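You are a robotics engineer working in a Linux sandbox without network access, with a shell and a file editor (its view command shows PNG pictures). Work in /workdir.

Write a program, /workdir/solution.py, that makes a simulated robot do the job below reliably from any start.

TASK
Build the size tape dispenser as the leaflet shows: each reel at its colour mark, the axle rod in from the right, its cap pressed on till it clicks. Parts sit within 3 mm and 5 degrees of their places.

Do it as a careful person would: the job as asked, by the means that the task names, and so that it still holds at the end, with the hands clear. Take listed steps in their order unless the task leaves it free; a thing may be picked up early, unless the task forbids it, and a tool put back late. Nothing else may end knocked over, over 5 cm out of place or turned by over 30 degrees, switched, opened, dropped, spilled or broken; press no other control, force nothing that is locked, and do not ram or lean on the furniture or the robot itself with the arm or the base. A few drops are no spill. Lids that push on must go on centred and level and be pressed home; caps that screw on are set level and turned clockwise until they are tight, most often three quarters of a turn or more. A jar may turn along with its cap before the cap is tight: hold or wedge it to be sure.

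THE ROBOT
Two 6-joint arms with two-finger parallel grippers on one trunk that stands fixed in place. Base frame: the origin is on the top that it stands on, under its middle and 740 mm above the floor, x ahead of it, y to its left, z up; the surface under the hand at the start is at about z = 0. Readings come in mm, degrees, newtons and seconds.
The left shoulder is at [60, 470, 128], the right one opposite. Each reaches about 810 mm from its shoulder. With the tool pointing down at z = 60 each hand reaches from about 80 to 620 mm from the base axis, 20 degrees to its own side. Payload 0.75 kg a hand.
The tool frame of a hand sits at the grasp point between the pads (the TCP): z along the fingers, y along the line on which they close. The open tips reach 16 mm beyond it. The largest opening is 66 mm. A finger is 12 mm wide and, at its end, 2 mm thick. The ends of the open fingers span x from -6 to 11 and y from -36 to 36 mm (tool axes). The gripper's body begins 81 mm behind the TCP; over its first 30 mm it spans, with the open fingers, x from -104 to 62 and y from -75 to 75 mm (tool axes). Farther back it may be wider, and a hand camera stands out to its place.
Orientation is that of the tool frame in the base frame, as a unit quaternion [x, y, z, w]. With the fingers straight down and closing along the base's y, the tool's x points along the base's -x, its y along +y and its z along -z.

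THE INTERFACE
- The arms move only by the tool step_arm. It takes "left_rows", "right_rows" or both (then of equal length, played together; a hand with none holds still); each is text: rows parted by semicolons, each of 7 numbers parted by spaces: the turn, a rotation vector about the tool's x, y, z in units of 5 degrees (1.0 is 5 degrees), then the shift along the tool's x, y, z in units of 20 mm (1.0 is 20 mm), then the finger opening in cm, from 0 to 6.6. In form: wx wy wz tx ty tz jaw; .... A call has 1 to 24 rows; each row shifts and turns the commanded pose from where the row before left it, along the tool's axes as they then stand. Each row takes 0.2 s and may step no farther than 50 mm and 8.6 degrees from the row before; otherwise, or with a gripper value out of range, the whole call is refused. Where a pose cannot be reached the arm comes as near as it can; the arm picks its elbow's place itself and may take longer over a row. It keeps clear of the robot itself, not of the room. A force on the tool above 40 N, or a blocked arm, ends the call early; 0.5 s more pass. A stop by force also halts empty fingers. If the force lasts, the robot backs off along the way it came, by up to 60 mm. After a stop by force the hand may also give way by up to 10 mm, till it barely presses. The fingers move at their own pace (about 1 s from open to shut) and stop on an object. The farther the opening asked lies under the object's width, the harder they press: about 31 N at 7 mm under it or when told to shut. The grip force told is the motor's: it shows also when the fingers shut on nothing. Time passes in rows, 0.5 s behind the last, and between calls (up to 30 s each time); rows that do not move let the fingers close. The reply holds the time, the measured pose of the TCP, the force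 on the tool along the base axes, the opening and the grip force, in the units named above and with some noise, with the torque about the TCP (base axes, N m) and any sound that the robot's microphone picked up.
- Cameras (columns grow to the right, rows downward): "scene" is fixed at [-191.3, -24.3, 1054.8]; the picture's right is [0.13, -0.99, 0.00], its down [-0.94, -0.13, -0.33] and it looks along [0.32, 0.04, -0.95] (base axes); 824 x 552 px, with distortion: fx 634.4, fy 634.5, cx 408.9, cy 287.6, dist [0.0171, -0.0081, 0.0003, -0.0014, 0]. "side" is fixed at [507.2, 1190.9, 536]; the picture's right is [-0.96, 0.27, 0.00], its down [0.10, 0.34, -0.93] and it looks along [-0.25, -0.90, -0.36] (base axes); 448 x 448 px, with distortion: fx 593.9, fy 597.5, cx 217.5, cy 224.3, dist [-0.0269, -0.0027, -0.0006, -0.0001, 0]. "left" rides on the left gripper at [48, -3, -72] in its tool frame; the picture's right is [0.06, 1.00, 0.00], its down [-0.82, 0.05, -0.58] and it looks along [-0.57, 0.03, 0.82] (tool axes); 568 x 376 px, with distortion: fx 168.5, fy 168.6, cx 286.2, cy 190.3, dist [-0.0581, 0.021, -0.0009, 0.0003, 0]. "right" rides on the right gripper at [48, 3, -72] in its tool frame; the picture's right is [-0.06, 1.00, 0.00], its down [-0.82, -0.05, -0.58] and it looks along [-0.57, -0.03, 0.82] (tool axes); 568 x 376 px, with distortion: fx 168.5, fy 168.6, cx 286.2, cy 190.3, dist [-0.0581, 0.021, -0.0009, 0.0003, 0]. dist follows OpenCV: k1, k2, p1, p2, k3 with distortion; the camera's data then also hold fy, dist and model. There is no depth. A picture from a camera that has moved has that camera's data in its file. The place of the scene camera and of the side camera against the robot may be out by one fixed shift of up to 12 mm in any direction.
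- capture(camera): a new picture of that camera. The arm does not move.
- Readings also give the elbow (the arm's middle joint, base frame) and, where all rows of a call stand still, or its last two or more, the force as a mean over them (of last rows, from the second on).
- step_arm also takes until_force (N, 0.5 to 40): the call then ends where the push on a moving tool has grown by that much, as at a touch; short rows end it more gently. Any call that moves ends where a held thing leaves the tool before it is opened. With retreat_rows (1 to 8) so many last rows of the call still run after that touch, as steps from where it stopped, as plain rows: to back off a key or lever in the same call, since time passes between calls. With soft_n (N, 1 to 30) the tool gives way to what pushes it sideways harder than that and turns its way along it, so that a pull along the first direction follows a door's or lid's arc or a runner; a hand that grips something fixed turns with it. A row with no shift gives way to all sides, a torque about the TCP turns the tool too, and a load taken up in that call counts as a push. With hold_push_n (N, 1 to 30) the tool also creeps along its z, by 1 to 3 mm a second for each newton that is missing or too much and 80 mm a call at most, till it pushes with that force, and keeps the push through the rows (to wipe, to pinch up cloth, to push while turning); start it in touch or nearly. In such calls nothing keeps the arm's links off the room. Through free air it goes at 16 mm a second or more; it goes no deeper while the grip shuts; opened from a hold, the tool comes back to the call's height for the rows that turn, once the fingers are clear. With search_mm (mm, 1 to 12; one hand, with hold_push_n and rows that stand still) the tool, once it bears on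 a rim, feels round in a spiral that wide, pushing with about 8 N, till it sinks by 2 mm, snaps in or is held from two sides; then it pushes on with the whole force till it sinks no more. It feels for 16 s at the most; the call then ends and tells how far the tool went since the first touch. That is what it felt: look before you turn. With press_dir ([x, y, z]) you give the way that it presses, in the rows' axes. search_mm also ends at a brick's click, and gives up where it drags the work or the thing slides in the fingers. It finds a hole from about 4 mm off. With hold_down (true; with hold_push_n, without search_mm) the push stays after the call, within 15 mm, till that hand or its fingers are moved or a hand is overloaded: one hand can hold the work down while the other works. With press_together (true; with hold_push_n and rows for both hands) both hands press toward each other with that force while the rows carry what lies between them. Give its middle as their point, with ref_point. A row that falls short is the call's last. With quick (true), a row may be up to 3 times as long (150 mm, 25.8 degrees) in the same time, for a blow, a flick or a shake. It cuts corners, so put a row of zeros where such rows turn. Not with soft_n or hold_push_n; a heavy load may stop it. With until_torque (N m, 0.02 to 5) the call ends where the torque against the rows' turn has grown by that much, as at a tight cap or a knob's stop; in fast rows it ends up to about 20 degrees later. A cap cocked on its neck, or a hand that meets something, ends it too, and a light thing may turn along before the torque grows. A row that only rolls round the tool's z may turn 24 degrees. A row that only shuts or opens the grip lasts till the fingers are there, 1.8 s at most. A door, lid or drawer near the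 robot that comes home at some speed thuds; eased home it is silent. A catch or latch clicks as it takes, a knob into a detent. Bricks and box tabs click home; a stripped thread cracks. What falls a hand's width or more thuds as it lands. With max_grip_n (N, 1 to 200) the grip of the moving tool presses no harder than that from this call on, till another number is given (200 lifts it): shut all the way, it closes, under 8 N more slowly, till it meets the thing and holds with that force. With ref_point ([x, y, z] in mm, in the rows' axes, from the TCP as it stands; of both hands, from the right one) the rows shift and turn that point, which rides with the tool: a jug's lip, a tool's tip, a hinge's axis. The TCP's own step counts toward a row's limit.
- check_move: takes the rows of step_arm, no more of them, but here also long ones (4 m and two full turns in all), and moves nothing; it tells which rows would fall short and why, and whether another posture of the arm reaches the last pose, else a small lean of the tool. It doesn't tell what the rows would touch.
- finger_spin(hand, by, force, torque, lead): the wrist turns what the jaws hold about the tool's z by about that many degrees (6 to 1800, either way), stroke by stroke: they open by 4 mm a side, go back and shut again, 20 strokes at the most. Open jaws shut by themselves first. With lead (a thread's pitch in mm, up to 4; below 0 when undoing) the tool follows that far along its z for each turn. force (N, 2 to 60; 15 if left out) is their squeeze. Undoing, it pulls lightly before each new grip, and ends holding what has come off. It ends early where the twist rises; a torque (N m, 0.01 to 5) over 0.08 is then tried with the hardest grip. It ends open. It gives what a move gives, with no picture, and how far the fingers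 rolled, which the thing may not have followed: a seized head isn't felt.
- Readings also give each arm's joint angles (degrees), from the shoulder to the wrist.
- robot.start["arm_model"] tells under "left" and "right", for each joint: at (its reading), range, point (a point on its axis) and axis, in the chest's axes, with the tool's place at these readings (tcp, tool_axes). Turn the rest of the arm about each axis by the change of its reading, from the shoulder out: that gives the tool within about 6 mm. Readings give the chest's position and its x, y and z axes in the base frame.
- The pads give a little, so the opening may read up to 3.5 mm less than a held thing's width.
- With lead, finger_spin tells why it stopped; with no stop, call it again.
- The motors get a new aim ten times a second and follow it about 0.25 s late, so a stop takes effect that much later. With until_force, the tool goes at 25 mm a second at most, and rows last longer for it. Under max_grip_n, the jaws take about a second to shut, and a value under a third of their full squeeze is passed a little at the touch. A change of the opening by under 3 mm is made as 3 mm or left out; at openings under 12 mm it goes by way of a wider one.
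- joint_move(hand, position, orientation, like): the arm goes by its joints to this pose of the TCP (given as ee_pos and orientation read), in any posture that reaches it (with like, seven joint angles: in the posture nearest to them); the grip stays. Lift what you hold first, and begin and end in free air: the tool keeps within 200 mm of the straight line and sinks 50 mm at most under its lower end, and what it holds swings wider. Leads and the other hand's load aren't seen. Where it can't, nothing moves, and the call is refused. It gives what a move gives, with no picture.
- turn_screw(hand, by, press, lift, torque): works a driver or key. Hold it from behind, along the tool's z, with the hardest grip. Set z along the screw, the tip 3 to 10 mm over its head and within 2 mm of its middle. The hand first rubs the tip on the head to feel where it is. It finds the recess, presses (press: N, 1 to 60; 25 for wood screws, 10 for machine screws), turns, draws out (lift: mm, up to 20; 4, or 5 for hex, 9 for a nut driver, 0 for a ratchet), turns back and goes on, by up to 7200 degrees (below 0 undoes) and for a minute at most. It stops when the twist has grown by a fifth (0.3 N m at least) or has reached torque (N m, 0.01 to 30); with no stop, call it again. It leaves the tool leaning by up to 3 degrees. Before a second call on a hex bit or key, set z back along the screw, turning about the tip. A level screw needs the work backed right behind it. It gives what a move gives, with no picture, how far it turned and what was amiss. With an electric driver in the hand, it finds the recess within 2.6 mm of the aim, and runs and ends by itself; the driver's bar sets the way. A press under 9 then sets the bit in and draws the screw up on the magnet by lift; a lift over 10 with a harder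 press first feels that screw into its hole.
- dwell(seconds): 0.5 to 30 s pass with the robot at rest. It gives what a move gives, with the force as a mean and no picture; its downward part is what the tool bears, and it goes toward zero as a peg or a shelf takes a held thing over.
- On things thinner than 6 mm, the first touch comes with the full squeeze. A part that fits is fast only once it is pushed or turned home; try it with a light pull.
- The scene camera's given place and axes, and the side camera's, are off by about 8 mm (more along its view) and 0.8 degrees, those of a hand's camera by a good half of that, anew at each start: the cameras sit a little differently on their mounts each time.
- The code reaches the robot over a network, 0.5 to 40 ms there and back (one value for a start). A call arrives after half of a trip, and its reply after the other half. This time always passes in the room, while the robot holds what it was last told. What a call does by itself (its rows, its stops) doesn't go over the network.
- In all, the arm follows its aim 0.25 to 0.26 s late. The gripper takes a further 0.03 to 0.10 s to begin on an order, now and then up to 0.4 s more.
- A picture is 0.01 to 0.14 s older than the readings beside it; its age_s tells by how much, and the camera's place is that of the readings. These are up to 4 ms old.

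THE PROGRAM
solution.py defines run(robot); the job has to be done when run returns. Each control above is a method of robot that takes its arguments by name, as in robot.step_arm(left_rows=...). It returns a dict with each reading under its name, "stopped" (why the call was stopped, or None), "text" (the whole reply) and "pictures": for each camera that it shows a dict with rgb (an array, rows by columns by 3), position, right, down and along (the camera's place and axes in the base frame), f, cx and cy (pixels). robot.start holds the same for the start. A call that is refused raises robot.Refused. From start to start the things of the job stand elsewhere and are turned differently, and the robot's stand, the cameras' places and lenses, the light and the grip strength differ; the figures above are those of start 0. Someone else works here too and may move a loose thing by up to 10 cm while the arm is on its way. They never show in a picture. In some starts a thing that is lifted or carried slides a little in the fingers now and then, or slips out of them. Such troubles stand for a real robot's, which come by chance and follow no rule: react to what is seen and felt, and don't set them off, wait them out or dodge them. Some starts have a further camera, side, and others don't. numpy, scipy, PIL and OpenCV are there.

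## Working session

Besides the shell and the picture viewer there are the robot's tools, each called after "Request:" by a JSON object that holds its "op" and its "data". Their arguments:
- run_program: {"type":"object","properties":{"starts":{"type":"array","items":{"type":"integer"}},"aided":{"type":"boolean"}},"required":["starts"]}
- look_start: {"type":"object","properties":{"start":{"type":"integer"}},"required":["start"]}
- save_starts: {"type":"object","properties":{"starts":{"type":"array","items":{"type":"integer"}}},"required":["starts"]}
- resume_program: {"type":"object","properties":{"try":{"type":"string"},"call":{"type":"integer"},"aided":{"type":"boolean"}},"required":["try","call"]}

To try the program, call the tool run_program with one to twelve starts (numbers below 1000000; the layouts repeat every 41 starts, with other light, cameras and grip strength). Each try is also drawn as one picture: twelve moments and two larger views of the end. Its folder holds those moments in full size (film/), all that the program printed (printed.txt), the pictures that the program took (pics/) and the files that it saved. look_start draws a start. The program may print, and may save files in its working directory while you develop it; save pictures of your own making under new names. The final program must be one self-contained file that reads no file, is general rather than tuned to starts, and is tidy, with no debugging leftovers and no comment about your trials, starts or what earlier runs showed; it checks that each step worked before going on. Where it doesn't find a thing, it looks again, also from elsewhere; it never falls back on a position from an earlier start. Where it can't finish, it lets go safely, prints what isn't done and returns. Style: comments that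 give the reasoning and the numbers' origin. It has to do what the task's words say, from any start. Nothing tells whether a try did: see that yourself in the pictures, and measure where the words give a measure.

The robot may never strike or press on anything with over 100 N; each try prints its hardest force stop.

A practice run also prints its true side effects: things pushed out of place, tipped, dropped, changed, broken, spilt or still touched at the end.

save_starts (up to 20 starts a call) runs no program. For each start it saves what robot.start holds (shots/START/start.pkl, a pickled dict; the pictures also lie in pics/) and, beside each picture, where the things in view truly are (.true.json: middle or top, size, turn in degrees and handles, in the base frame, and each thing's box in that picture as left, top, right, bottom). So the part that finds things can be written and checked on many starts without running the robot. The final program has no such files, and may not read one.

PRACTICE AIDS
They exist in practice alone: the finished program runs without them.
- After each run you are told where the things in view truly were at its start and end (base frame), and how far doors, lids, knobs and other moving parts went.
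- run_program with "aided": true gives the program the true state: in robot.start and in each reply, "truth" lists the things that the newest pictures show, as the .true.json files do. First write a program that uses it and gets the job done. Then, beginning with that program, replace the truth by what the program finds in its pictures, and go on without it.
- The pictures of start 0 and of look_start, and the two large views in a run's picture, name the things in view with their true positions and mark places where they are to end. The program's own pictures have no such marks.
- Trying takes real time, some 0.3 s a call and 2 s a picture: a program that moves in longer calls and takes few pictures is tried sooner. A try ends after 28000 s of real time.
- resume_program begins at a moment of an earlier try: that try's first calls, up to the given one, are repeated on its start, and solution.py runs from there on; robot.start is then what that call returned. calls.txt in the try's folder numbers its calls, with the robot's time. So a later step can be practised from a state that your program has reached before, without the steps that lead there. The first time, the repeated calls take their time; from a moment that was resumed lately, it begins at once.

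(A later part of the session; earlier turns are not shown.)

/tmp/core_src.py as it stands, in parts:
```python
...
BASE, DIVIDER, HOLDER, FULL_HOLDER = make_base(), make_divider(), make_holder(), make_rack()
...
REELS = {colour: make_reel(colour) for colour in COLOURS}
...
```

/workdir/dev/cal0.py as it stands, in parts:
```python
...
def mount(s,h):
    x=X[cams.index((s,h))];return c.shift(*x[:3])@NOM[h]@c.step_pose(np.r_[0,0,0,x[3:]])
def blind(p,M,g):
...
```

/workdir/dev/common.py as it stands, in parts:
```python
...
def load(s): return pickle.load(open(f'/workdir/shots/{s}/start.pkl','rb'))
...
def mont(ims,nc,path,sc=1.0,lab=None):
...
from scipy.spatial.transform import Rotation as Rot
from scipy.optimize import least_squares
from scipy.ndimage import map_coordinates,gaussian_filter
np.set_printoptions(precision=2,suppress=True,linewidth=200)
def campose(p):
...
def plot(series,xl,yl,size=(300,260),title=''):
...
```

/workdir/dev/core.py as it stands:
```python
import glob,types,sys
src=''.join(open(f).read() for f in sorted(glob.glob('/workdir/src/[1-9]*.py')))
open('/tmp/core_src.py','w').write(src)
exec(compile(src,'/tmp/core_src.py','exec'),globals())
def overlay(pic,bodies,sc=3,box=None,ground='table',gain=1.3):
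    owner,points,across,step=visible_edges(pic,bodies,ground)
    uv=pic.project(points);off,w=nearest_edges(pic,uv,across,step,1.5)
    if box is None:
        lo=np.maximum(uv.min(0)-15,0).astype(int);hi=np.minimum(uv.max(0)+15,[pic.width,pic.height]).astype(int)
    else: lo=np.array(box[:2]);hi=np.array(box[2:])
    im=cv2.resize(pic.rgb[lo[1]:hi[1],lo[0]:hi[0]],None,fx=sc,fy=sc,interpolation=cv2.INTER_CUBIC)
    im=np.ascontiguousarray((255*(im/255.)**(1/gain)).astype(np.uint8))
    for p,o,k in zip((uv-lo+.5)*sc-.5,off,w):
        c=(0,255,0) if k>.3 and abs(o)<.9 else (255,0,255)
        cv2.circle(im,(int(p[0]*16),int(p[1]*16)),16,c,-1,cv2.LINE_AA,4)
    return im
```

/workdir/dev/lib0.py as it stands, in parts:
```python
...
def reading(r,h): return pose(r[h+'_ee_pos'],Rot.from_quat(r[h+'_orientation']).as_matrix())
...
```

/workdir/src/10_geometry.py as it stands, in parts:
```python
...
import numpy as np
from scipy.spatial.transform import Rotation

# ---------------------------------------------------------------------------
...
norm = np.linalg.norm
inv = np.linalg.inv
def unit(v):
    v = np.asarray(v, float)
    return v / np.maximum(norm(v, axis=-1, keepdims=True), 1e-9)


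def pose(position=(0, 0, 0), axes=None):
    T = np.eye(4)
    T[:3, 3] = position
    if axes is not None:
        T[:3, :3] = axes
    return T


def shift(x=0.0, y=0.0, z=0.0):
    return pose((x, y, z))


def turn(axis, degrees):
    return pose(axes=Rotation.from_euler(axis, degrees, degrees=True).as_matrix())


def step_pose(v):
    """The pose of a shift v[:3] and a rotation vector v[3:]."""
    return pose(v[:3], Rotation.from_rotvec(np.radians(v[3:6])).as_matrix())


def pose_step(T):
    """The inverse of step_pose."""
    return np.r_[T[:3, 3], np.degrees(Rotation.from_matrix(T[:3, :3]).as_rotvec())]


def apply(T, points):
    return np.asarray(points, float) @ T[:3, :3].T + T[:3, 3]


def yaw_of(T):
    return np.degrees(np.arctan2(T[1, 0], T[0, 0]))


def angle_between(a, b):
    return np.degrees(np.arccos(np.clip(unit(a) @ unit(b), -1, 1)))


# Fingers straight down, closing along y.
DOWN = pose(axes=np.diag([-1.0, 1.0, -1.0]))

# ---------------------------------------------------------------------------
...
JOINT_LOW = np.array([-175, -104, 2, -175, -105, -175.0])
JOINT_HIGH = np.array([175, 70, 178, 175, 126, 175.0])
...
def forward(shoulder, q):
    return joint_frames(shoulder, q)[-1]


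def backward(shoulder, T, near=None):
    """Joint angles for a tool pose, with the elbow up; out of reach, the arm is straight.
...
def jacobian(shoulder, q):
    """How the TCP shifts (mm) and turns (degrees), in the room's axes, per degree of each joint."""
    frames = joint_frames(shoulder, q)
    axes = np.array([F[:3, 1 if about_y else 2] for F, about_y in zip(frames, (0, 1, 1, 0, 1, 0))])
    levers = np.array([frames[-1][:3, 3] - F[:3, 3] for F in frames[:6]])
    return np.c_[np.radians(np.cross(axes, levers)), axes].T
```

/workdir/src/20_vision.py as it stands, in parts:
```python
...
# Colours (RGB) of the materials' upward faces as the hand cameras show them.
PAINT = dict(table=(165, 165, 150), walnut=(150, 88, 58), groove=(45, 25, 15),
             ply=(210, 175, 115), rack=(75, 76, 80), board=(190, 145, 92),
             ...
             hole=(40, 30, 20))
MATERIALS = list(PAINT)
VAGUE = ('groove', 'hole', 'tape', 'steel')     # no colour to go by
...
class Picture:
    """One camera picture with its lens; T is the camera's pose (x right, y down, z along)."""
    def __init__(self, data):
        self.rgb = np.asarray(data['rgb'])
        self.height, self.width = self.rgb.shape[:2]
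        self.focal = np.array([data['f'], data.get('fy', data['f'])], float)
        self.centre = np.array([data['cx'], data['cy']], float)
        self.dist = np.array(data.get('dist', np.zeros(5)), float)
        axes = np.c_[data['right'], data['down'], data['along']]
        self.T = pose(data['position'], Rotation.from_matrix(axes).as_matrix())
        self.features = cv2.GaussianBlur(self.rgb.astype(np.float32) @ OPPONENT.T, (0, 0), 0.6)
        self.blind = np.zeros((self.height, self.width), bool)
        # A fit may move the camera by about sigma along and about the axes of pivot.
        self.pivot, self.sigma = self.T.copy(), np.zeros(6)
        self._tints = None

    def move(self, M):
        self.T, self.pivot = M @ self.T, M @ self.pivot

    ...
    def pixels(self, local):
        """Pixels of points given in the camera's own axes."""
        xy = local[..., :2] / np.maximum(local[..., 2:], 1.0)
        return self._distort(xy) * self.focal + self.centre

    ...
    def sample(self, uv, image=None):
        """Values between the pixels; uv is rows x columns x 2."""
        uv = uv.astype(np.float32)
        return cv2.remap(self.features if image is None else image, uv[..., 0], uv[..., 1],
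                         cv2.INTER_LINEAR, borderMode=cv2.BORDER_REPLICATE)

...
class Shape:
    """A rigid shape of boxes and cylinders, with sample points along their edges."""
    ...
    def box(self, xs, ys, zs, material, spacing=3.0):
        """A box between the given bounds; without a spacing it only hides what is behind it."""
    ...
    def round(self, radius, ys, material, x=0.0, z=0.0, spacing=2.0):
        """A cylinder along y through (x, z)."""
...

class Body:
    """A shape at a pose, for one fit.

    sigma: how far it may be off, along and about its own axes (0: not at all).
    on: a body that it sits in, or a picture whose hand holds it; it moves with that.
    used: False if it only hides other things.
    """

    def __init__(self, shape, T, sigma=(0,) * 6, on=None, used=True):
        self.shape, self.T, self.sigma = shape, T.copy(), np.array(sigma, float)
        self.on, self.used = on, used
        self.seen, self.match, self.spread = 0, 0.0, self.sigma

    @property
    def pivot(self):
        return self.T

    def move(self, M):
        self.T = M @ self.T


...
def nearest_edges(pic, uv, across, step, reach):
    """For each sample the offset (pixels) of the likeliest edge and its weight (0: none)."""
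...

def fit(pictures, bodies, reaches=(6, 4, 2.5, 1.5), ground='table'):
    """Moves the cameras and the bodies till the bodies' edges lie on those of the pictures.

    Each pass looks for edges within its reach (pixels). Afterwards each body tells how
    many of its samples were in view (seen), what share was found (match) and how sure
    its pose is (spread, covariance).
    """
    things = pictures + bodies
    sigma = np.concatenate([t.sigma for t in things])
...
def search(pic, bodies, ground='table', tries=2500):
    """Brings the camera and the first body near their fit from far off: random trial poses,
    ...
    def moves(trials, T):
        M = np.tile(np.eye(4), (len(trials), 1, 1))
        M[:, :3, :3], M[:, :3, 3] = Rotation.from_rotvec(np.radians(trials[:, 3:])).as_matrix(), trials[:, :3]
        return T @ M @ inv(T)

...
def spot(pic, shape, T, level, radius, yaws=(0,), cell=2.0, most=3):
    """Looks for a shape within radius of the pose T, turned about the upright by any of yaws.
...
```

```bash
cd /workdir; python - <<'E'
s=open('src/20_vision.py').read()
a=s.index("PAINT = dict(");b=s.index("MATERIALS = list")
s=s[:a]+'''PAINT = dict(table=(165, 165, 150), walnut=(142, 90, 60), groove=(45, 25, 15),
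             ply=(205, 172, 115), rack=(75, 76, 80), board=(165, 130, 86),
             red=(178, 53, 54), yellow=(228, 184, 59), green=(60, 127, 73),
             blue=(68, 93, 158), tape=(200, 195, 180), orange=(187, 91, 28),
             brass=(125, 89, 28), steel=(120, 118, 114), black=(34, 32, 32),
             hole=(40, 30, 20))
'''+s[b:]
s=s.replace('''

class Body:''','''
    def distance(self, points):
        """How far each point lies outside the shape."""
        gaps = [np.maximum(bounds[0] - points, points - bounds[1]) for bounds, _ in self.boxes]
        gaps += [np.c_[norm((points - middle)[:, [0, 2]], axis=1) - radius,
                       np.maximum(ys[0] - points[:, 1], points[:, 1] - ys[1])] for radius, ys, middle, _, _ in self.rounds]
        return np.min([norm(np.maximum(g, 0), axis=1) + np.minimum(g.max(1), 0) for g in gaps], 0)


class Body:''')
open('src/20_vision.py','w').write(s)
s=open('src/10_geometry.py').read()
s=s.replace("from scipy.spatial.transform import Rotation\n","from scipy.optimize import least_squares\nfrom scipy.spatial.transform import Rotation\n")
s=s.replace('''

# Fingers straight down''','''

def between(A, B, share):
    """The pose that lies this share of the straight way from A to B."""
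    step = share * pose_step(inv(A) @ B)
    return A @ step_pose(step)


# Fingers straight down''')
open('src/10_geometry.py','w').write(s)
E
cat > src/40_hand.py <<'E'


# ---------------------------------------------------------------------------
# The hand. Its camera sits up to 10 mm from its stated place, so it is placed
# anew by the outlines of the fingers, which it always sees.
# ---------------------------------------------------------------------------

OPEN = 66.0
# The cameras' mean poses in their tools' axes, as steps.
MOUNTS = dict(left=(46.9, -2.9, -71.8, -28.06, -26.45, 83.62), right=(46.9, 2.9, -71.8, -26.86, -28.55, 90.21))
# Straight pieces of a finger's outline, measured in pictures (tool axes, y from its pad):
# the two ends, how many samples, the way to the bright side, the least opening that shows it.
FINGER_OUTLINE = (((6.17, 0.06, 16.3), (-1.6, -0.02, 15.52), 5, (0, -1, 0), 0),
                  ((-1.9, 0.16, 14.45), (-23.04, 5.87, -44.8), 24, (0, -1, 0), 0),
                  ((8.39, 1.68, 16.3), (15.81, 17.96, -20.98), 16, (1, 0, 0.3), 0),
                  ((9.41, 6.34, -40.69), (7.38, 5.55, -30.58), 6, (-1, 0, 0), 50),
                  ((15.57, 7.81, -55.54), (7.58, 7.71, -55.56), 8, (0, 0, 1), 35),
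                  ((10.14, 6.47, -43.25), (14.81, 7.08, -48.26), 8, (-1, 0, -1), 35))
# A finger's cross-sections from tip to root: z, least and greatest x, inner and outer y.
FINGER = np.array([(16, -3, 9, 0, 2), (8, -5, 10, 0, 5.5), (0, -7.5, 12, 0, 9), (-10, -11, 14, 1, 13.5),
                   (-21, -15, 16, 2, 18), (-35, -20, 20, 4, 24), (-50, -25, 24, 6, 40), (-66, -25, 24, 6, 42)])
# The rest of the hand as boxes: rail, camera, bracket and motor.
HAND_BOXES = (((-26, 26), (-75, 75), (-111, -81)), ((30, 62), (-16, 16), (-100, -70)),
              ((-104, -26), (-26, 26), (-135, -86)), ((-32, 32), (-38, 38), (-200, -111)))


def hand_shape(gap):
    s = Shape()
    for (z1, *thin), (z0, *thick) in zip(FINGER, FINGER[1:]):
        x0, x1, y0, y1 = np.mean([thin, thick], 0)
        s.box((x0, x1), (gap / 2 + y0, gap / 2 + y1), (z0, z1), 'black', None)
        s.box((x0, x1), (-gap / 2 - y1, -gap / 2 - y0), (z0, z1), 'black', None)
    for bounds in HAND_BOXES:
        s.box(*bounds, 'black', None)
    return s


def hand_points(gap):
    """Points all over the hand, for judging its clearance."""
    s = Shape()
    for bounds in HAND_BOXES:
        s.box(*bounds, 'black', 14.0)
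    fingers = [(x, side * (gap / 2 + y), z) for z, x0, x1, y0, y1 in FINGER
               for x in (x0, (x0 + x1) / 2, x1) for y in (y0, y1) for side in (-1, 1)]
    return np.r_[fingers, s.points]


def finger_samples(gap):
    """Points on both fingers' outlines, the outline's direction there and the way to the bright side."""
    samples = [(np.multiply((p + (0, gap / 2, 0), unit(np.subtract(b, a)), bright), (1, side, 1)))
               for side in (-1, 1) for a, b, n, bright, least in FINGER_OUTLINE if gap >= least
               for p in np.linspace(a, b, n)]
    return np.array(samples).transpose(1, 0, 2)


def find_mount(pictures, usual):
    """The camera's pose in the tool's axes, from pictures that show the empty fingers."""
    def outline(pic, mount):
        points, tangents, bright = finger_samples(pic.gap)
        uv, ahead, aside = (pic.pixels(apply(inv(mount), p))
                            for p in (points, points + 0.1 * tangents, points + 0.1 * bright))
        across = unit(ahead - uv)[:, ::-1] * [-1, 1]
        return points, uv, across * np.sign(((aside - uv) * across).sum(1))[:, None]

    def mount_at(x):
        return shift(*x[:3]) @ usual @ step_pose(np.r_[0, 0, 0, x[3:]])

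    # First every whole millimetre within 12 mm, for the darkest fingers on the brightest ground.
    shifts = np.stack(np.meshgrid(*[np.arange(-12, 12.1)] * 3), -1).reshape(-1, 3)
    score = 0
    for pic in pictures[:3]:
        points, _, across = outline(pic, usual)
        uv = pic.pixels(apply(inv(usual), points[::2] - shifts[:, None]))
        light = np.log(cv2.GaussianBlur(pic.features[..., 0], (0, 0), 1.5) + 8)
        step = pic.sample(uv + 3 * across[::2], light) - pic.sample(uv - 3 * across[::2], light)
        score = score + np.clip(step, -1, 0.7).sum(1)
    x = np.r_[shifts[score.argmax()], 0, 0, 0]
    stiffness = np.array([5, 5, 5, 0.3, 0.3, 0.3]) ** -2
    for reach in (5, 4, 3, 2, 1.5, 1.5):
        H, pull = np.diag(stiffness), -stiffness * x
        for pic in pictures:
            _, uv, across = outline(pic, mount_at(x))
            offset, weight = nearest_edges(pic, uv, across, np.tile([50.0, 0, 0], (len(uv), 1)), reach)
            weight = weight / (1 + (offset / max(reach / 3, 0.4)) ** 2) ** 2 * 4 / len(pictures)
            J = np.array([((outline(pic, mount_at(x + 0.01 * e))[1] - uv) * across).sum(1) * 100 for e in np.eye(6)])
            H, pull = H + (J * weight) @ J.T, pull + (J * weight) @ offset
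        x = x + np.linalg.solve(H, pull)
    return mount_at(x)


def finger_mask(pic, mount):
    """The pixels that the fingers cover: all below these two lines and outward of them."""
    mask = np.zeros((pic.height, pic.width), np.uint8)
    for side in (-1, 1):
        for corners, drop in (([(17.4, 21, -27.5), (8, 0.5, 16.8), (-2.3, 0, 15.8), (-25.6, 6.5, -52.5), (-18, 8, -70)], 60),
                              ([(23, 60, -41), (23, 6, -41), (-18, 8, -70)], 0)):
            line = np.concatenate([np.linspace(a, b, 8) for a, b in zip(corners, corners[1:])])
            uv = pic.pixels(apply(inv(mount), (line + (0, pic.gap / 2, 0)) * (1, side, 1)))
            far = pic.width / 2 + 500 * side
            uv = np.r_[[[far, uv[0, 1] + drop]], uv, [[uv[-1, 0], 600], [far, 600]]]
            cv2.fillPoly(mask, [np.round(uv).astype(np.int32)], 1)
    return cv2.dilate(mask, np.ones((7, 7), np.uint8)) > 0
E
cat > src/50_arm.py <<'E'


# ---------------------------------------------------------------------------
# One arm. Its readings are off by a fixed angle in each joint and a fixed shift,
# which calibrate() finds; all poses given to it or taken from it are true ones.
# ---------------------------------------------------------------------------

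class Trouble(Exception):
    """A step did not go as planned."""


class Arm:
    def __init__(self, robot, side):
        self.robot, self.side = robot, side
        self.sign = 1 if side == 'left' else -1
        self.shoulder = np.array([60.0, 470.0 * self.sign, 128.0])
        self.errors = np.zeros(9)
        self.mount = step_pose(MOUNTS[side])
        self.read(robot.start)
        self.aim, self.jaw = self.q.copy(), OPEN

    def read(self, reply):
        """Takes the joint angles from a reply, refined by the TCP's pose, which has more digits."""
        def get(name):
            return np.array(reply[self.side + '_' + name], float)

        # The third of the seven angles is no joint; the left arm counts its turns the other way.
        q = get('joint angles')[[0, 1, 3, 4, 5, 6]] * [-self.sign, 1, 1, -self.sign, 1, -self.sign]
        T = forward(self.shoulder, q)
        tilt = Rotation.from_quat(get('orientation')) * Rotation.from_matrix(T[:3, :3]).inv()
        off = np.r_[get('ee_pos') - T[:3, 3], np.degrees(tilt.as_rotvec())]
        J, trust = jacobian(self.shoulder, q), np.array([1, 1, 1, 2, 2, 2.0])
        self.q = q + np.linalg.solve((J.T * trust) @ J + 4 * np.eye(6), (J.T * trust) @ off)
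        self.gap, self.force = float(get('finger_gap')), get('ft_force')
        self.reply = reply

    def pose_at(self, q, errors=None):
        errors = self.errors if errors is None else errors
        return forward(self.shoulder + errors[6:], q + errors[:6])

    @property
    def T(self):
        return self.pose_at(self.q)

    def joints_for(self, T, near=None):
        return backward(self.shoulder + self.errors[6:], T, near) - self.errors[:6]

    def room(self, T):
        """How easily the arm takes this pose, roughly in degrees to spare; below 0 it cannot.

        An elbow under 32 degrees is nearly straight and cannot be placed finely, and a
        wrist bent by under 12 degrees has to whirl its forearm about for small turns.
        """
        q = self.joints_for(T)
        return min((q - JOINT_LOW).min() - 6, (JOINT_HIGH - q).min() - 6, q[2] - 32, q[4] - 12)

    def friction(self):
        """How far each joint rests short of its aim, in degrees: a little under what slow sweeps
        show. At the shoulder and the elbow it grows with the arm's overhang."""
        overhang = np.clip(self.q[1], -10, 50) + 10
        return np.array([0.22, 0.24 + 0.011 * overhang, 0.3 + 0.003 * overhang, 0.06, 0.06, 0.15])

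    def rows(self, aims):
        """The rows that take the commanded pose through these joint angles."""
        poses = [forward(self.shoulder, q) for q in [self.aim] + list(aims)]
        steps = [pose_step(inv(A) @ B) for A, B in zip(poses, poses[1:])]
        return ';'.join(' '.join('%.5f' % v for v in np.r_[s[3:] / 5, s[:3] / 20, self.jaw / 10]) for s in steps)

    def send(self, aims, **options):
        for i in range(0, len(aims), 24):
            part = aims[i:i + 24]
            self.read(self.robot.step_arm(**{self.side + '_rows': self.rows(part)}, **options))
            self.aim = part[-1]
            if self.reply['stopped']:
                self.aim = self.q.copy()
                raise Trouble('the %s arm was stopped: %s' % (self.side, self.reply['stopped']))

    def follow(self, path):
        """Moves through joint angles, each aimed past by its friction in the way that it moves."""
        friction, start = self.friction(), self.q
        lead, aims = np.clip(self.aim - start, -friction, friction), []
        for before, q in zip([start] + path, path):
            lead = np.where(np.abs(q - before) > 0.035, friction * np.sign(q - before), lead)
            aims.append(q + lead)
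        self.send(self.thinned(aims))
        # The robot does not tell its aim, so it is reckoned anew from where each joint came to
        # rest. A joint that has not broken loose is pushed a little harder next time.
        asked = path[-1] - start
        stuck = (np.abs(asked) > 0.035) & (np.sign(asked) * (self.q - start) < 0.025)
        self.aim = self.q + lead * np.where(stuck, 0.75, 1)

    def thinned(self, aims):
        """The same way with more steps wherever one is longer than a row may be."""
        result = []
        for a, b in zip([self.aim] + aims, aims):
            step = pose_step(inv(forward(self.shoulder, a)) @ forward(self.shoulder, b))
            n = int(max(norm(step[:3]) / 42, norm(step[3:]) / 7.6)) + 1
            result += list(np.linspace(a, b, n + 1)[1:])
        return result

    def line(self, T, pace=30.0):
        """Straight to T, at pace mm a row at most."""
        start, path = self.T, [self.q]
        step = pose_step(inv(start) @ T)
        n = int(max(norm(step[:3]), 4.3 * norm(step[3:])) / pace) + 1
        for i in range(n):
            P = between(start, T, (i + 1) / n)
            path.append(self.joints_for(P, path[-1]))
            if norm((self.pose_at(path[-1]) - P)[:3, 3]) > 1 or path[-1][2] < 20:
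                raise Trouble('the %s arm cannot reach %s' % (self.side, P[:3, 3].round()))
        self.follow(path[1:])

    def settle(self, T, tolerance=0.6, points=((0, 0, 0),), tries=7):
        """Corrects till the points (tool axes) lie within tolerance of where T puts them."""
        for attempt in range(tries + 1):
            miss = norm(apply(self.T, points) - apply(T, points), axis=1).max()
            if attempt == tries or miss < tolerance and angle_between(self.T[:3, 0], T[:3, 0]) < 1:
                return miss
            self.line(T)

    def swing(self, T, floor=0.0):
        """To T by the joints, lifted where the TCP would sag below floor."""
        end = self.joints_for(T)
        way = [self.pose_at(q) for q in np.linspace(self.q, end, 13)]
        steps = np.array([pose_step(inv(A) @ B) for A, B in zip(way, way[1:])])
        n = int(12 * max(norm(steps[:, :3], axis=1).max() / 36, norm(steps[:, 3:], axis=1).max() / 7)) + 2
        path = []
        for share in np.linspace(0, 1, n + 1)[1:]:
            q = self.q + (end - self.q) * (share - 0.06 * np.sin(2 * np.pi * share))
            P = self.pose_at(q)
            sag = min(floor, T[2, 3], self.T[2, 3]) - P[2, 3]
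            path.append(self.joints_for(shift(z=sag) @ P, q) if sag > 0 else q)
        self.follow(path)

    def travel(self, T, height=130.0):
        """To T over the top of everything: up to height, across, and down."""
        if self.T[2, 3] < height - 8:
            self.line(self.raised(self.T, height))
        above = self.raised(T, height)
        self.swing(above, height)
        if T[2, 3] < height:
            self.line(T)

    def raised(self, T, height):
        """T lifted to height, and drawn toward the shoulder if it is out of reach there."""
        return self.within_reach(shift(z=max(height - T[2, 3], 0)) @ T)

    def within_reach(self, T):
        for _ in range(60):
            if self.joints_for(T)[2] > 26:
                break
            T = shift(*4 * unit((self.shoulder - T[:3, 3])[:2])) @ T
        return T

    def park(self):
        """Out of the other arm's way and out of the scene camera's view."""
        self.travel(shift(290, 490 * self.sign, 210) @ DOWN, 150)

    def grip(self, jaw, **options):
        self.jaw = float(np.clip(jaw, 0, OPEN))
        self.send([self.aim], **options)

    def picture(self):
        self.read(self.robot.dwell(seconds=0.5))
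        pic = Picture(self.robot.capture(camera=self.side)['pictures'][self.side])
        pic.q, pic.gap = self.q, self.gap
        return self.place(pic)

    def place(self, pic):
        """Puts a picture of this hand's camera where the arm was when it was taken."""
        pic.tool = self.pose_at(pic.q)
        pic.pivot, pic.T = pic.tool.copy(), pic.tool @ self.mount
        pic.sigma, pic.blind = np.array([0.8, 0.8, 0.8, 0.3, 0.3, 0.3]), finger_mask(pic, self.mount)
        return pic

    def view_of(self, point, facing, distance):
        """The pose that shows point from distance, in the part of the picture clear of the fingers."""
        sight = self.mount[:3, 3] + distance * unit([-0.25, 0, 0.97])
        return self.within_reach(pose(np.asarray(point) - facing[:3, :3] @ sight, facing[:3, :3]))


def as_felt(pic, T):
    """A pose found by a fit, relative to the hand as its arm reckons it. Steering by
    this cancels what is left of the arm's errors near that place."""
    return pic.tool @ inv(pic.pivot) @ T
E
cat > src/60_setup.py <<'E'


# ---------------------------------------------------------------------------
# Calibration: both hands look at the base from several sides.
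# ---------------------------------------------------------------------------

# For the left hand: turn about the upright, pitch, sideways lean, distance and opening.
CALIBRATION_VIEWS = ((0, 0, -10, 210, OPEN), (0, 15, -25, 150, 40), (30, -20, 0, 160, OPEN),
                     (-45, 0, 0, 140, 52), (-90, -30, 0, 150, OPEN), (-120, 10, 0, 150, 40),
                     (-80, 20, 0, 140, OPEN), (0, -15, -20, 140, OPEN))


def level_pose(x, y, yaw):
    return shift(x, y) @ turn('z', yaw)


def flattened(T):
    return level_pose(T[0, 3], T[1, 3], yaw_of(T))


def solve_errors(arms, views, base):
    """The arms' errors and the base's pose that explain the views best, and the worst miss in mm."""
    usual = np.tile([1.5, 0.6, 0.6, 3.0, 1.2, 2.0, 3.0, 3.0, 3.0], 2)

    def misses(x):
        return [pose_step(inv(level_pose(*x[18:]) @ camera @ inv(arm.mount))
                          @ arm.pose_at(q, x[9 * arms.index(arm):][:9])) for arm, q, camera, _ in views]

    def residuals(x):
        return np.concatenate([trust @ miss for (_, _, _, trust), miss in zip(views, misses(x))] + [x[:18] / usual])

    x = np.r_[arms[0].errors, arms[1].errors, base[0, 3], base[1, 3], yaw_of(base)]
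    x = least_squares(residuals, x, loss='soft_l1', f_scale=2.0).x
    arms[0].errors, arms[1].errors = x[:9], x[9:18]
    return level_pose(*x[18:]), norm(np.array(misses(x))[:, :3], axis=1).max()


def calibrate(arms, base):
    """Finds the cameras' mounts and the arms' errors. Gives the base's pose, or None if it failed."""
    views, worst = [], 0.0
    for arm in arms:
        pictures = []
        for yaw, pitch, lean, distance, jaw in CALIBRATION_VIEWS:
            facing = turn('x', lean * arm.sign) @ turn('z', yaw * arm.sign) @ turn('y', pitch) @ DOWN
            T = arm.view_of(apply(base, (0, 20 * arm.sign, 20)), facing, distance)
            arm.jaw = jaw
            # 112 mm clears the dividers in their holder even while the arm is still uncertain.
            arm.swing(arm.raised(T, 112 if abs(T[1, 3] - base[1, 3]) > 75 else 85), 112)
            pic = arm.picture()
            pictures.append(pic)
            if len(pictures) in (1, 3, len(CALIBRATION_VIEWS)):
                for old in pictures:
                    old.blind[:] = False
                arm.mount = find_mount(pictures, step_pose(MOUNTS[arm.side]))
                arm.place(pic)
            known = sum(view[0] is arm for view in views)
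            doubt = np.array([6, 6, 6, 3, 3, 3.0]) / (1 + min(known, 2))
            body = Body(BASE, base)
            if known == 0:
                for _, seen in spot(pic, BASE, base, 21, 130, range(-20, 21, 4), 3.0, 1):
                    pic.move(base @ inv(seen))
            pic.sigma = doubt
            search(pic, [body])
            fit([pic], [body], (4, 3, 2, 1.5))
            trace('calib', pic, [body])
            if body.seen > 150 and body.match > 0.55:
                noise = pic.covariance + np.diag([0.3, 0.3, 0.3, 0.12, 0.12, 0.12]) ** 2
                views.append((arm, pic.q, inv(base) @ pic.T, np.linalg.cholesky(inv(noise)).T))
                base, worst = solve_errors(arms, views, base)
        arm.park()
        note('calibrated', arm.side, len(views), worst, arm.errors, arm.mount[:3, 3], base[:2, 3], yaw_of(base))
        if sum(view[0] is arm for view in views) < 5:
            return None
    return base if worst < 3.0 else None
E
cat > dev/debug.py <<'E'


# ---- development only ----
import pickle, time, os
from PIL import Image
np.set_printoptions(precision=2, suppress=True, linewidth=220)
DEV = dict(n=0, calls=0, time=0, truth=None)
def note(*a):
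    print('[%d %ds]' % (DEV['calls'], DEV['time']), *[('%.2f' % x if isinstance(x, (float, np.floating)) else x) for x in a], flush=True)
def trace(tag, pics, bodies, ground='table'):
    pics = pics if isinstance(pics, list) else [pics]
    DEV['n'] += 1
    os.makedirs('tr', exist_ok=True)
    names = {id(v): k for k, v in globals().items() if isinstance(v, Shape)}
    names.update({id(v): 'REELS["%s"]' % k for k, v in REELS.items()})
    def on(b): return None if b.on is None else ('p', pics.index(b.on)) if b.on in pics else ('b', bodies.index(b.on)) if b.on in bodies else None
    pickle.dump(dict(tag=tag, ground=ground, pics=[{k: v for k, v in p.__dict__.items() if k not in ('features', '_tints', 'blind', 'rgb')} | dict(blind=np.packbits(p.blind), png=cv2.imencode('.png', p.rgb)[1]) for p in pics],
                     bodies=[dict(shape=names.get(id(b.shape)) or b.shape.__dict__, T=b.T, sigma=b.sigma, used=b.used, on=on(b), seen=b.seen, match=b.match) for b in bodies], truth=DEV['truth']), open('tr/%03d.pkl' % DEV['n'], 'wb'))
    note('  #%d' % DEV['n'], tag, ' '.join('%s %d/%.2f' % (names.get(id(b.shape), '?')[:10].replace('REELS["', ''), b.seen, b.match) for b in bodies if b.used))
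class Spy:
    def __init__(self, robot): self._r = robot; self.start = robot.start; self.Refused = robot.Refused
    def __getattr__(self, name):
        f = getattr(self._r, name)
        def call(**k):
            r = f(**k); DEV['calls'] += 1
            DEV['time'] = r.get('time', DEV['time'])
            if r.get('truth'): DEV['truth'] = r['truth']
            extra = {a: b for a, b in r.items() if not a.startswith(('left_', 'right_', 'chest', 'left joints', 'right joints')) and a not in ('text', 'time', 'truth', 'pictures') and b}
            if extra: note('   reply', name, extra)
            return r
        return call
E
cat > dev/exp2.py <<'E'
def run(robot):
    robot=Spy(robot)
    arms=[Arm(robot,'left'),Arm(robot,'right')]
    for a in arms: a.park()
    pic=Picture(robot.capture(camera='scene')['pictures']['scene'])
    f=spot(pic,BASE,shift(300,0,0),21,250,range(-45,46,5),4,1)
    note(f[0][0],f[0][1][:2,3],yaw_of(f[0][1]),[(s,T[:2,3]) for s,T in spot(pic,FULL_HOLDER,shift(300,280,0),45,250,range(-30,31,5),3,3)])
    base=calibrate(arms,f[0][1])
    rng=np.random.default_rng(0)
    for a in arms:
        for P in ((300,60*a.sign,130),(250,300*a.sign,130)):
            T0=a.within_reach(shift(*P)@DOWN);a.travel(T0)
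            for i in range(5):
                T=shift(*rng.normal(size=3)*3)@T0;E=[]
                for k in range(6):
                    a.line(T);E.append(norm(apply(a.T,(0,0,50))-apply(T,(0,0,50))))
                note(a.side,np.array(E))
            E=[]
            for k in range(8):
                T=shift(z=-3)@T;a.line(T);E.append((apply(a.T,(0,0,50))-apply(T,(0,0,50))).round(1).tolist())
            note('down',E)
        a.park()
E
cat > dev/build.sh <<'E'
#!/bin/bash
# build.sh extra.py : sources + debugging + extra
cd /workdir; cat src/[1-9]*.py dev/debug.py ${1:+dev/$1} > solution.py; python -m py_compile solution.py && echo built
E
chmod +x dev/build.sh; dev/build.sh exp2.py
```

```text
built
```

Request:
{"op": "run_program", "data": {"starts": [6,28,38], "aided": true}}

```text
start 6: the program ran to its end; ended at 242 s after 217 calls; force stops 0; side effects: none; picture: runs/008_start6/film.png
truly, at the start (base frame, mm): tape dispenser base middle [278.0, -61.0, 14.0], turned -96.0 degrees; plywood divider middle [277.0, 314.0, 43.0], turned -90.0 degrees; plywood divider middle [277.0, 272.0, 43.0], turned -90.0 degrees; plywood divider middle [277.0, 230.0, 43.0], turned -90.0 degrees; plywood divider middle [277.0, 188.0, 43.0], turned -90.0 degrees; plywood divider middle [277.0, 146.0, 43.0], turned -90.0 degrees; size tape reel middle [309.0, -330.0, 20.0], turned -90.0 degrees; size tape reel middle [225.0, -248.0, 20.0], turned -50.0 degrees; size tape reel middle [384.0, -247.0, 20.0], turned 105.0 degrees; size tape reel middle [225.0, -330.0, 20.0], turned 30.0 degrees; axle rod middle [297.0, -465.0, 26.0], turned -90.0 degrees; guide roller middle [297.0, -389.0, 26.0], turned -90.0 degrees; guide roller middle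 [297.0, -427.0, 26.0], turned -90.0 degrees; end cap middle [483.0, -411.0, 10.0], turned 53.0 degrees; teal t-shirt middle [330.0, 534.0, 32.0], its own corners (two of the hem, then the upper outer ends) [[251.0, 530.0, 1.0], [323.0, 538.0, 1.0], [379.0, 436.0, 1.0], [275.0, 611.0, 1.0]], the middle of its top edge [414.0, 512.0, 5.0], 20% lying open; divider holder middle [277.0, 230.0, 10.0], turned -90.0 degrees
truly, at the end (base frame, mm): tape dispenser base middle [278.0, -61.0, 14.0], turned -96.0 degrees; plywood divider middle [277.0, 314.0, 43.0], turned -90.0 degrees; plywood divider middle [277.0, 272.0, 43.0], turned -90.0 degrees; plywood divider middle [277.0, 230.0, 43.0], turned -90.0 degrees; plywood divider middle [277.0, 188.0, 43.0], turned -90.0 degrees; plywood divider middle [277.0, 146.0, 43.0], turned -90.0 degrees; size tape reel middle [309.0, -330.0, 20.0], turned -90.0 degrees; size tape reel middle [225.0, -248.0, 20.0], turned -50.0 degrees; size tape reel middle [384.0, -247.0, 20.0], turned 105.0 degrees; size tape reel middle [225.0, -330.0, 20.0], turned 30.0 degrees; axle rod middle [297.0, -465.0, 26.0], turned -90.0 degrees; guide roller middle [297.0, -389.0, 26.0], turned -90.0 degrees; guide roller middle [297.0, -427.0, 26.0], turned -90.0 degrees; end cap middle [483.0, -411.0, 10.0], turned 53.0 degrees; teal t-shirt middle [330.0, 534.0, 32.0], its own corners (two of the hem, then the upper outer ends) [[251.0, 530.0, 1.0], [323.0, 538.0, 1.0], [379.0, 436.0, 1.0], [275.0, 611.0, 1.0]], the middle of its top edge [414.0, 512.0, 5.0], 20% lying open; hemmed pair of shorts middle [282.0, -626.0, 32.0], its own corners (two of the hem, then the upper outer ends) [[267.0, -607.0, 1.0], [269.0, -689.0, 1.0], [333.0, -685.0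, 3.0], [334.0, -565.0, 2.0]], the middle of its top edge [344.0, -623.0, 2.0], 16% lying open
64., 286.])), (0.32178191697977837, array([264., 205.]))]
[6 11s]   #1 calib BASE 708/0.79
[9 17s]   #2 calib BASE 638/0.82
[12 22s]   #3 calib BASE 795/0.73
[15 29s]   #4 calib BASE 642/0.79
[18 33s]   #5 calib BASE 513/0.78
[21 38s]   #6 calib BASE 522/0.87
[24 42s]   #7 calib BASE 707/0.82
[27 49s]   #8 calib BASE 822/0.80
[29 57s] calibrated left 8 0.92 [ 0.   -0.54 -0.04 -1.8  -0.63 -0.53 -0.    0.   -2.83] [ 42.78  -6.59 -66.28] [275.3  -64.49] -6.83
[32 62s]   #9 calib BASE 618/0.83
[35 68s]   #10 calib BASE 634/0.77
[38 73s]   #11 calib BASE 829/0.79
[41 79s]   #12 calib BASE 649/0.78
[44 84s]   #13 calib BASE 557/0.80
[47 89s]   #14 calib BASE 506/0.85
[50 93s]   #15 calib BASE 631/0.79
[53 99s]   #16 calib BASE 742/0.85
[55 106s] calibrated right 16 2.20 [-1.41  0.5  -0.14  1.28  0.08 -2.09  0.1   0.05 -0.73] [ 47.09   4.71 -68.68] [283.78 -61.02] -5.89
[62 115s] left [4.44 3.29 2.26 1.14 1.53 1.24]
[68 120s] left [1.1  2.3  1.42 1.57 2.06 3.53]
[74 124s] left [2.77 1.15 1.52 1.62 2.27 2.65]
[80 129s] left [1.08 2.01 1.61 2.71 2.97 0.97]
[86 133s] left [1.5  0.5  1.08 0.84 1.91 1.6 ]
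[94 139s] down [[0.5, 0.7, 0.5], [0.7, 0.2, -1.4], [1.0, 0.2, 0.3], [-0.5, 0.6, -0.0], [-1.8, -0.0, -3.0], [-0.2, -1.4, 0.1], [1.0, 0.3, 1.2], [0.9, 1.0, 0.3]]
[102 147s] left [2.14 0.44 1.79 1.19 1.56 1.6 ]
[108 151s] left [1.23 2.18 0.9  2.45 0.84 0.61]
[114 156s] left [1.42 1.2  0.94 0.56 1.22 0.87]
[120 160s] left [2.23 0.48 1.67 0.39 1.24 0.65]
[126 165s] left [1.31 1.23 1.52 0.33 1.39 0.21]
[134 171s] down [[1.0, 0.1, 0.9], [-0.1, -0.2, -0.5], [-1.1, -0.4, 0.1], [0.7, -0.1, -0.6], [0.1, 0.3, -0.1], [0.5, 0.3, -0.1], [-1.2, -0.5, 1.1], [0.2, 0.2, -0.5]]
[143 183s] right [5.31 0.25 2.61 1.29 1.65 1.53]
[149 188s] right [1.5  0.85 1.62 1.28 1.43 1.33]
[155 192s] right [2.53 1.7  1.45 1.72 1.4  1.41]
[161 196s] right [1.34 2.56 1.16 0.55 0.71 0.65]
[167 201s] right [2.77 1.   2.04 0.08 1.54 1.14]
[175 207s] down [[-0.2, -0.0, -0.7], [-0.1, -0.6, 0.1], [-0.0, -0.2, -0.3], [0.1, 0.3, -0.2], [0.3, -0.0, -0.0], [0.3, -0.1, 0.1], [-0.1, -0.3, -0.3], [0.9, -0.4, -0.6]]
[183 215s] right [3.52 0.92 1.98 1.17 0.87 1.26]
[189 219s] right [2.51 1.25 0.87 0.87 1.14 1.29]
[195 224s] right [2.34 0.83 0.96 1.1  0.67 1.35]
[201 228s] right [1.56 2.03 0.69 1.99 1.01 1.23]
[207 233s] right [1.24 2.07 1.05 1.85 1.25 0.46]
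[215 239s] down [[-0.6, -0.7, 0.3], [1.0, -0.3, 0.1], [-0.5, -0.4, -0.5], [-0.5, 0.1, 0.1], [0.0, 0.2, -0.3], [0.3, -0.0, 0.1], [0.3, 0.3, 0.7], [0.2, -0.6, -0.0]]

start 28: the program ran to its end; ended at 190 s after 191 calls; force stops 0; side effects: none; picture: runs/008_start28/film.png
truly, at the start (base frame, mm): tape dispenser base middle [330.0, 14.0, 14.0], turned -64.0 degrees; plywood divider middle [327.0, 364.0, 43.0], turned -90.0 degrees; plywood divider middle [327.0, 322.0, 43.0], turned -90.0 degrees; plywood divider middle [327.0, 280.0, 43.0], turned -90.0 degrees; plywood divider middle [327.0, 238.0, 43.0], turned -90.0 degrees; plywood divider middle [327.0, 196.0, 43.0], turned -90.0 degrees; size tape reel middle [358.0, -285.0, 20.0], turned -87.0 degrees; size tape reel middle [242.0, -213.0, 20.0], turned 93.0 degrees; size tape reel middle [343.0, -197.0, 20.0], turned -175.0 degrees; size tape reel middle [275.0, -290.0, 20.0], turned 33.0 degrees; axle rod middle [354.0, -421.0, 26.0], turned -87.0 degrees; guide roller middle [350.0, -345.0, 26.0], turned -87.0 degrees; guide roller middle [352.0, -383.0, 26.0], turned -87.0 degrees; end cap middle [455.0, -264.0, 18.0], turned -152.0 degrees; reel board middle [348.0, -306.0, 13.0], turned -87.0 degrees; tape dispenser leaflet middle [597.0, -4.0, 133.0], turned -92.0 degrees
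truly, at the end (base frame, mm): tape dispenser base middle [376.0, -11.0, 14.0], turned -65.0 degrees; plywood divider middle [327.0, 364.0, 43.0], turned -90.0 degrees; plywood divider middle [327.0, 322.0, 43.0], turned -90.0 degrees; plywood divider middle [327.0, 280.0, 43.0], turned -90.0 degrees; plywood divider middle [327.0, 238.0, 43.0], turned -90.0 degrees; plywood divider middle [327.0, 196.0, 43.0], turned -90.0 degrees; size tape reel middle [358.0, -285.0, 20.0], turned -87.0 degrees; size tape reel middle [242.0, -213.0, 20.0], turned 93.0 degrees; size tape reel middle [343.0, -197.0, 20.0], turned -175.0 degrees; size tape reel middle [275.0, -290.0, 20.0], turned 33.0 degrees; axle rod middle [354.0, -421.0, 26.0], turned -87.0 degrees; guide roller middle [350.0, -345.0, 26.0], turned -87.0 degrees; guide roller middle [352.0, -383.0, 26.0], turned -87.0 degrees; end cap middle [455.0, -264.0, 18.0], turned -152.0 degrees; hemmed pair of shorts middle [331.0, -576.0, 32.0], its own corners (two of the hem, then the upper outer ends) [[317.0, -557.0, 1.0], [319.0, -640.0, 1.0], [383.0, -636.0, 3.0], [384.0, -515.0, 2.0]], the middle of its top edge [394.0, -573.0, 2.0], 16% lying open; teal t-shirt middle [380.0, 584.0, 32.0], its own corners (two of the hem, then the upper outer ends) [[301.0, 580.0, 1.0], [373.0, 588.0, 1.0], [429.0, 486.0, 1.0], [325.0, 661.0, 1.0]], the middle of its top edge [464.0, 562.0, 5.0], 20% lying open
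[3 6s] 0.66 [328.   8.] 25.00 [(0.3993186499621417, array([324., 277.])), (0.2904617002906612, array([324., 235.])), (0.2747097476413219, array([300., 238.]))]
[6 14s]   #1 calib BASE 597/0.86
[9 20s]   #2 calib BASE 611/0.24
[12 24s]   #3 calib BASE 897/0.24
[15 31s]   #4 calib BASE 590/0.26
[18 35s]   #5 calib BASE 619/0.18
[21 40s]   #6 calib BASE 582/0.33
[24 44s]   #7 calib BASE 622/0.25
[27 50s]   #8 calib BASE 695/0.22
[29 57s] calibrated left 1 0.14 [ 0.    0.02  0.11 -0.03  1.28 -0.3   0.   -0.    0.84] [ 41.75  -3.75 -70.01] [326.67  13.57] 28.01
[36 66s] left [3.48 2.33 1.19 1.55 2.51 0.67]
[42 70s] left [1.11 1.06 1.3  1.93 1.54 0.41]
[48 75s] left [3.04 2.09 1.65 2.3  0.91 0.52]
[54 79s] left [1.85 1.81 0.48 1.2  1.11 1.35]
[60 84s] left [1.36 1.69 0.81 2.22 1.52 1.94]
[68 90s] down [[-0.7, -0.6, 1.3], [1.3, 0.9, 1.3], [-0.2, 0.5, -0.1], [-0.3, -0.6, -0.1], [0.6, 0.5, -0.4], [0.1, 0.4, -0.6], [-0.9, 0.1, -0.8], [-0.1, -0.1, -1.4]]
[76 97s] left [0.6  1.97 0.88 1.39 1.1  1.12]
[82 102s] left [1.54 2.36 0.44 0.55 0.65 1.11]
[88 106s] left [1.16 1.06 0.57 1.29 3.05 1.88]
[94 111s] left [2.96 0.9  1.02 0.97 0.25 0.63]
[100 115s] left [1.77 0.72 1.81 0.59 1.16 0.94]
[108 121s] down [[0.5, 0.6, 1.8], [0.7, -0.3, 0.8], [0.4, 0.1, -0.0], [-0.7, -0.8, 0.4], [-0.3, -0.7, -0.2], [0.5, 0.6, 0.7], [-0.0, 0.1, 0.0], [0.4, 0.3, 0.2]]
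[117 132s] right [2.91 2.71 2.12 1.2  0.68 0.65]
[123 137s] right [1.63 1.98 2.19 0.4  2.19 0.8 ]
[129 141s] right [1.41 1.68 3.64 1.42 1.34 2.03]
[135 146s] right [1.68 1.75 2.14 1.28 1.88 4.02]
[141 150s] right [3.95 4.65 1.14 1.5  0.92 1.16]
[149 156s] down [[0.5, 0.1, -1.2], [-0.4, 1.7, -0.9], [0.4, -0.6, 0.4], [-0.1, 0.7, 0.9], [-0.7, 0.0, -1.2], [-0.3, -0.9, -0.9], [-1.0, -1.8, -4.2], [0.4, 1.0, 3.8]]
[157 163s] right [2.34 1.01 0.88 1.71 1.41 0.35]
[163 168s] right [0.36 1.83 1.37 2.29 0.64 2.02]
[169 172s] right [3.1  1.4  1.63 0.62 0.62 1.93]
[175 177s] right [0.26 1.55 1.14 0.36 1.06 1.65]
[181 181s] right [0.98 1.52 0.88 1.23 1.   1.  ]
[189 187s] down [[0.1, 0.1, 0.7], [-0.4, -0.6, -0.4], [0.0, -0.5, -0.1], [-0.3, 0.6, -1.1], [0.3, 0.7, -0.2], [0.3, -0.0, 1.3], [0.6, -0.5, 0.1], [-0.8, 0.0, 0.3]]

start 38: the program ran to its end; ended at 242 s after 217 calls; force stops 0; side effects: none; picture: runs/008_start38/film.png
truly, at the start (base frame, mm): tape dispenser base middle [287.0, 0.0, 14.0], turned -90.0 degrees; plywood divider middle [280.0, 366.0, 43.0], turned -93.0 degrees; plywood divider middle [278.0, 324.0, 43.0], turned -93.0 degrees; plywood divider middle [276.0, 282.0, 43.0], turned -93.0 degrees; plywood divider middle [274.0, 240.0, 43.0], turned -93.0 degrees; plywood divider middle [271.0, 198.0, 43.0], turned -93.0 degrees; size tape reel middle [309.0, -280.0, 20.0], turned -90.0 degrees; size tape reel middle [96.0, -138.0, 12.0], turned -130.0 degrees; size tape reel middle [320.0, -173.0, 20.0], turned -33.0 degrees; size tape reel middle [225.0, -280.0, 20.0], turned 30.0 degrees; axle rod middle [297.0, -415.0, 26.0], turned -90.0 degrees; guide roller middle [297.0, -339.0, 26.0], turned -90.0 degrees; guide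 roller middle [297.0, -377.0, 26.0], turned -90.0 degrees; end cap middle [370.0, -287.0, 18.0], turned -106.0 degrees; reel board middle [297.0, -300.0, 13.0], turned -90.0 degrees; tape dispenser leaflet middle [544.0, -7.0, 133.0], turned -89.0 degrees
truly, at the end (base frame, mm): tape dispenser base middle [287.0, 0.0, 14.0], turned -90.0 degrees; plywood divider middle [280.0, 366.0, 43.0], turned -93.0 degrees; plywood divider middle [278.0, 324.0, 43.0], turned -93.0 degrees; plywood divider middle [276.0, 282.0, 43.0], turned -93.0 degrees; plywood divider middle [274.0, 240.0, 43.0], turned -93.0 degrees; plywood divider middle [271.0, 198.0, 43.0], turned -93.0 degrees; size tape reel middle [309.0, -280.0, 20.0], turned -90.0 degrees; size tape reel middle [96.0, -138.0, 12.0], turned -130.0 degrees; size tape reel middle [320.0, -173.0, 20.0], turned -33.0 degrees; size tape reel middle [225.0, -280.0, 20.0], turned 30.0 degrees; axle rod middle [297.0, -415.0, 26.0], turned -90.0 degrees; guide roller middle [297.0, -339.0, 26.0], turned -90.0 degrees; guide roller middle [297.0, -377.0, 26.0], turned -90.0 degrees; end cap middle [370.0, -287.0, 18.0], turned -106.0 degrees; hemmed pair of shorts middle [281.0, -576.0, 32.0], its own corners (two of the hem, then the upper outer ends) [[267.0, -557.0, 1.0], [269.0, -640.0, 1.0], [333.0, -636.0, 3.0], [334.0, -515.0, 2.0]], the middle of its top edge [344.0, -573.0, 2.0], 16% lying open; teal t-shirt middle [330.0, 584.0, 32.0], its own corners (two of the hem, then the upper outer ends) [[251.0, 580.0, 1.0], [323.0, 588.0, 1.0], [379.0, 486.0, 1.0], [275.0, 661.0, 1.0]], the middle of its top edge [414.0, 562.0, 5.0], 20% lying open
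4., 256.])), (0.2084517642699571, array([240., 301.]))]
[6 14s]   #1 calib BASE 640/0.87
[9 19s]   #2 calib BASE 614/0.86
[12 24s]   #3 calib BASE 789/0.79
[15 31s]   #4 calib BASE 620/0.80
[18 35s]   #5 calib BASE 545/0.81
[21 40s]   #6 calib BASE 494/0.89
[24 44s]   #7 calib BASE 730/0.83
[27 51s]   #8 calib BASE 734/0.84
[29 58s] calibrated left 8 0.81 [ 0.   -0.4   0.49 -1.18 -1.34  2.52 -0.    0.   -0.32] [ 36.15   2.28 -62.33] [286.37  -2.63] -0.65
[32 63s]   #9 calib BASE 594/0.84
[35 69s]   #10 calib BASE 582/0.84
[38 74s]   #11 calib BASE 804/0.78
[41 80s]   #12 calib BASE 652/0.83
[44 85s]   #13 calib BASE 552/0.84
[47 90s]   #14 calib BASE 487/0.89
[50 94s]   #15 calib BASE 638/0.83
[53 101s]   #16 calib BASE 870/0.84
[55 108s] calibrated right 16 1.35 [-1.03 -0.44  0.13  2.46 -0.72  0.58  0.09 -0.76 -1.42] [ 46.82  -1.22 -78.11] [291.42   0.64] -0.02
[62 117s] left [4.8  2.14 2.93 1.79 3.16 0.58]
[68 121s] left [0.32 1.93 0.34 0.56 1.25 2.13]
[74 126s] left [2.42 1.84 0.92 0.8  0.87 0.71]
[80 130s] left [1.51 0.79 2.51 1.42 1.53 0.92]
[86 135s] left [1.61 1.38 3.08 0.84 0.84 0.9 ]
[94 140s] down [[-0.1, -1.5, 0.9], [-0.4, -0.9, -0.1], [-0.5, 0.7, -0.6], [0.8, 1.4, -0.5], [0.6, 0.2, 0.3], [0.1, -0.1, 0.6], [-0.1, 0.0, -0.4], [-0.1, -0.4, -0.4]]
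[102 148s] left [2.84 1.15 0.29 1.84 1.4  0.63]
[108 153s] left [0.63 0.68 0.32 0.54 1.16 1.65]
[114 157s] left [2.72 0.34 1.83 2.18 1.73 1.49]
[120 161s] left [0.49 1.68 2.45 1.36 1.   0.8 ]
[126 166s] left [1.11 1.4  0.93 2.43 0.95 1.28]
[134 172s] down [[1.2, -1.4, 2.7], [-0.5, 0.4, -1.0], [0.1, -0.9, 0.2], [0.6, -0.2, 0.2], [-0.8, 0.8, 0.0], [-0.2, -0.1, -0.6], [-0.3, -0.1, -0.2], [0.2, -0.2, -0.4]]
[143 183s] right [6.34 3.8  0.68 1.71 1.08 2.54]
[149 188s] right [2.29 0.91 0.94 0.98 1.79 0.55]
[155 192s] right [2.28 1.88 4.46 1.61 4.03 1.68]
[161 196s] right [1.66 1.45 0.86 1.94 1.82 1.82]
[167 201s] right [1.43 1.54 1.5  1.73 1.99 1.32]
[175 207s] down [[-1.1, 0.2, 1.8], [-1.4, -0.9, -2.9], [0.5, -1.8, 0.9], [1.4, 1.0, 1.1], [-0.0, 0.7, 1.1], [-0.1, 0.3, -0.1], [-0.7, 0.1, -0.5], [-0.5, 0.3, 0.6]]
[183 214s] right [4.66 0.45 0.53 0.58 1.76 1.24]
[189 219s] right [2.06 1.59 0.71 1.34 2.32 1.12]
[195 223s] right [2.55 0.7  1.21 0.66 1.51 0.8 ]
[201 228s] right [0.75 1.57 0.76 0.3  0.97 0.49]
[207 232s] right [2.49 0.87 2.99 1.27 2.52 1.58]
[215 238s] down [[-1.3, -0.8, 0.3], [1.1, 0.2, 0.4], [0.1, 0.0, -1.3], [-1.0, -0.0, -0.0], [-1.0, -0.1, 0.3], [1.4, 0.8, 0.9], [0.5, -0.2, 0.0], [0.2, -0.5, 0.0]]
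```

```bash
cd /workdir/dev; cat > t.py <<'E'
from core import *
from common import *
from lib0 import reading
ims=[]
for s,h,sg in ((3,'left',1),(8,'right',-1)):
    L=pickle.load(open(f'../runs/007_start{s}/log.pkl','rb'))
    S=np.array([60,470*sg,128.])
    D=np.array([np.r_[q[h],backward(S,reading(r,h)),np.array(r[h+'_joint angles'])[[0,1,3,4,5,6]]*[-sg,1,1,-sg,1,-sg]] for q,r in L])
    n=np.arange(73)
    ims+=[plot([(n,D[:73,k]-D[0,k]),(n,D[:73,6+k]-D[0,k]),(n,D[:73,12+k]-D[0,k])],(0,72),(-2.1,2.1) if k else (-1.2,1.2),(600,400),title='j%d'%k) for k in range(6)]
mont(ims,3,'a.png')
E
python t.py
```

```text
(no output)
```

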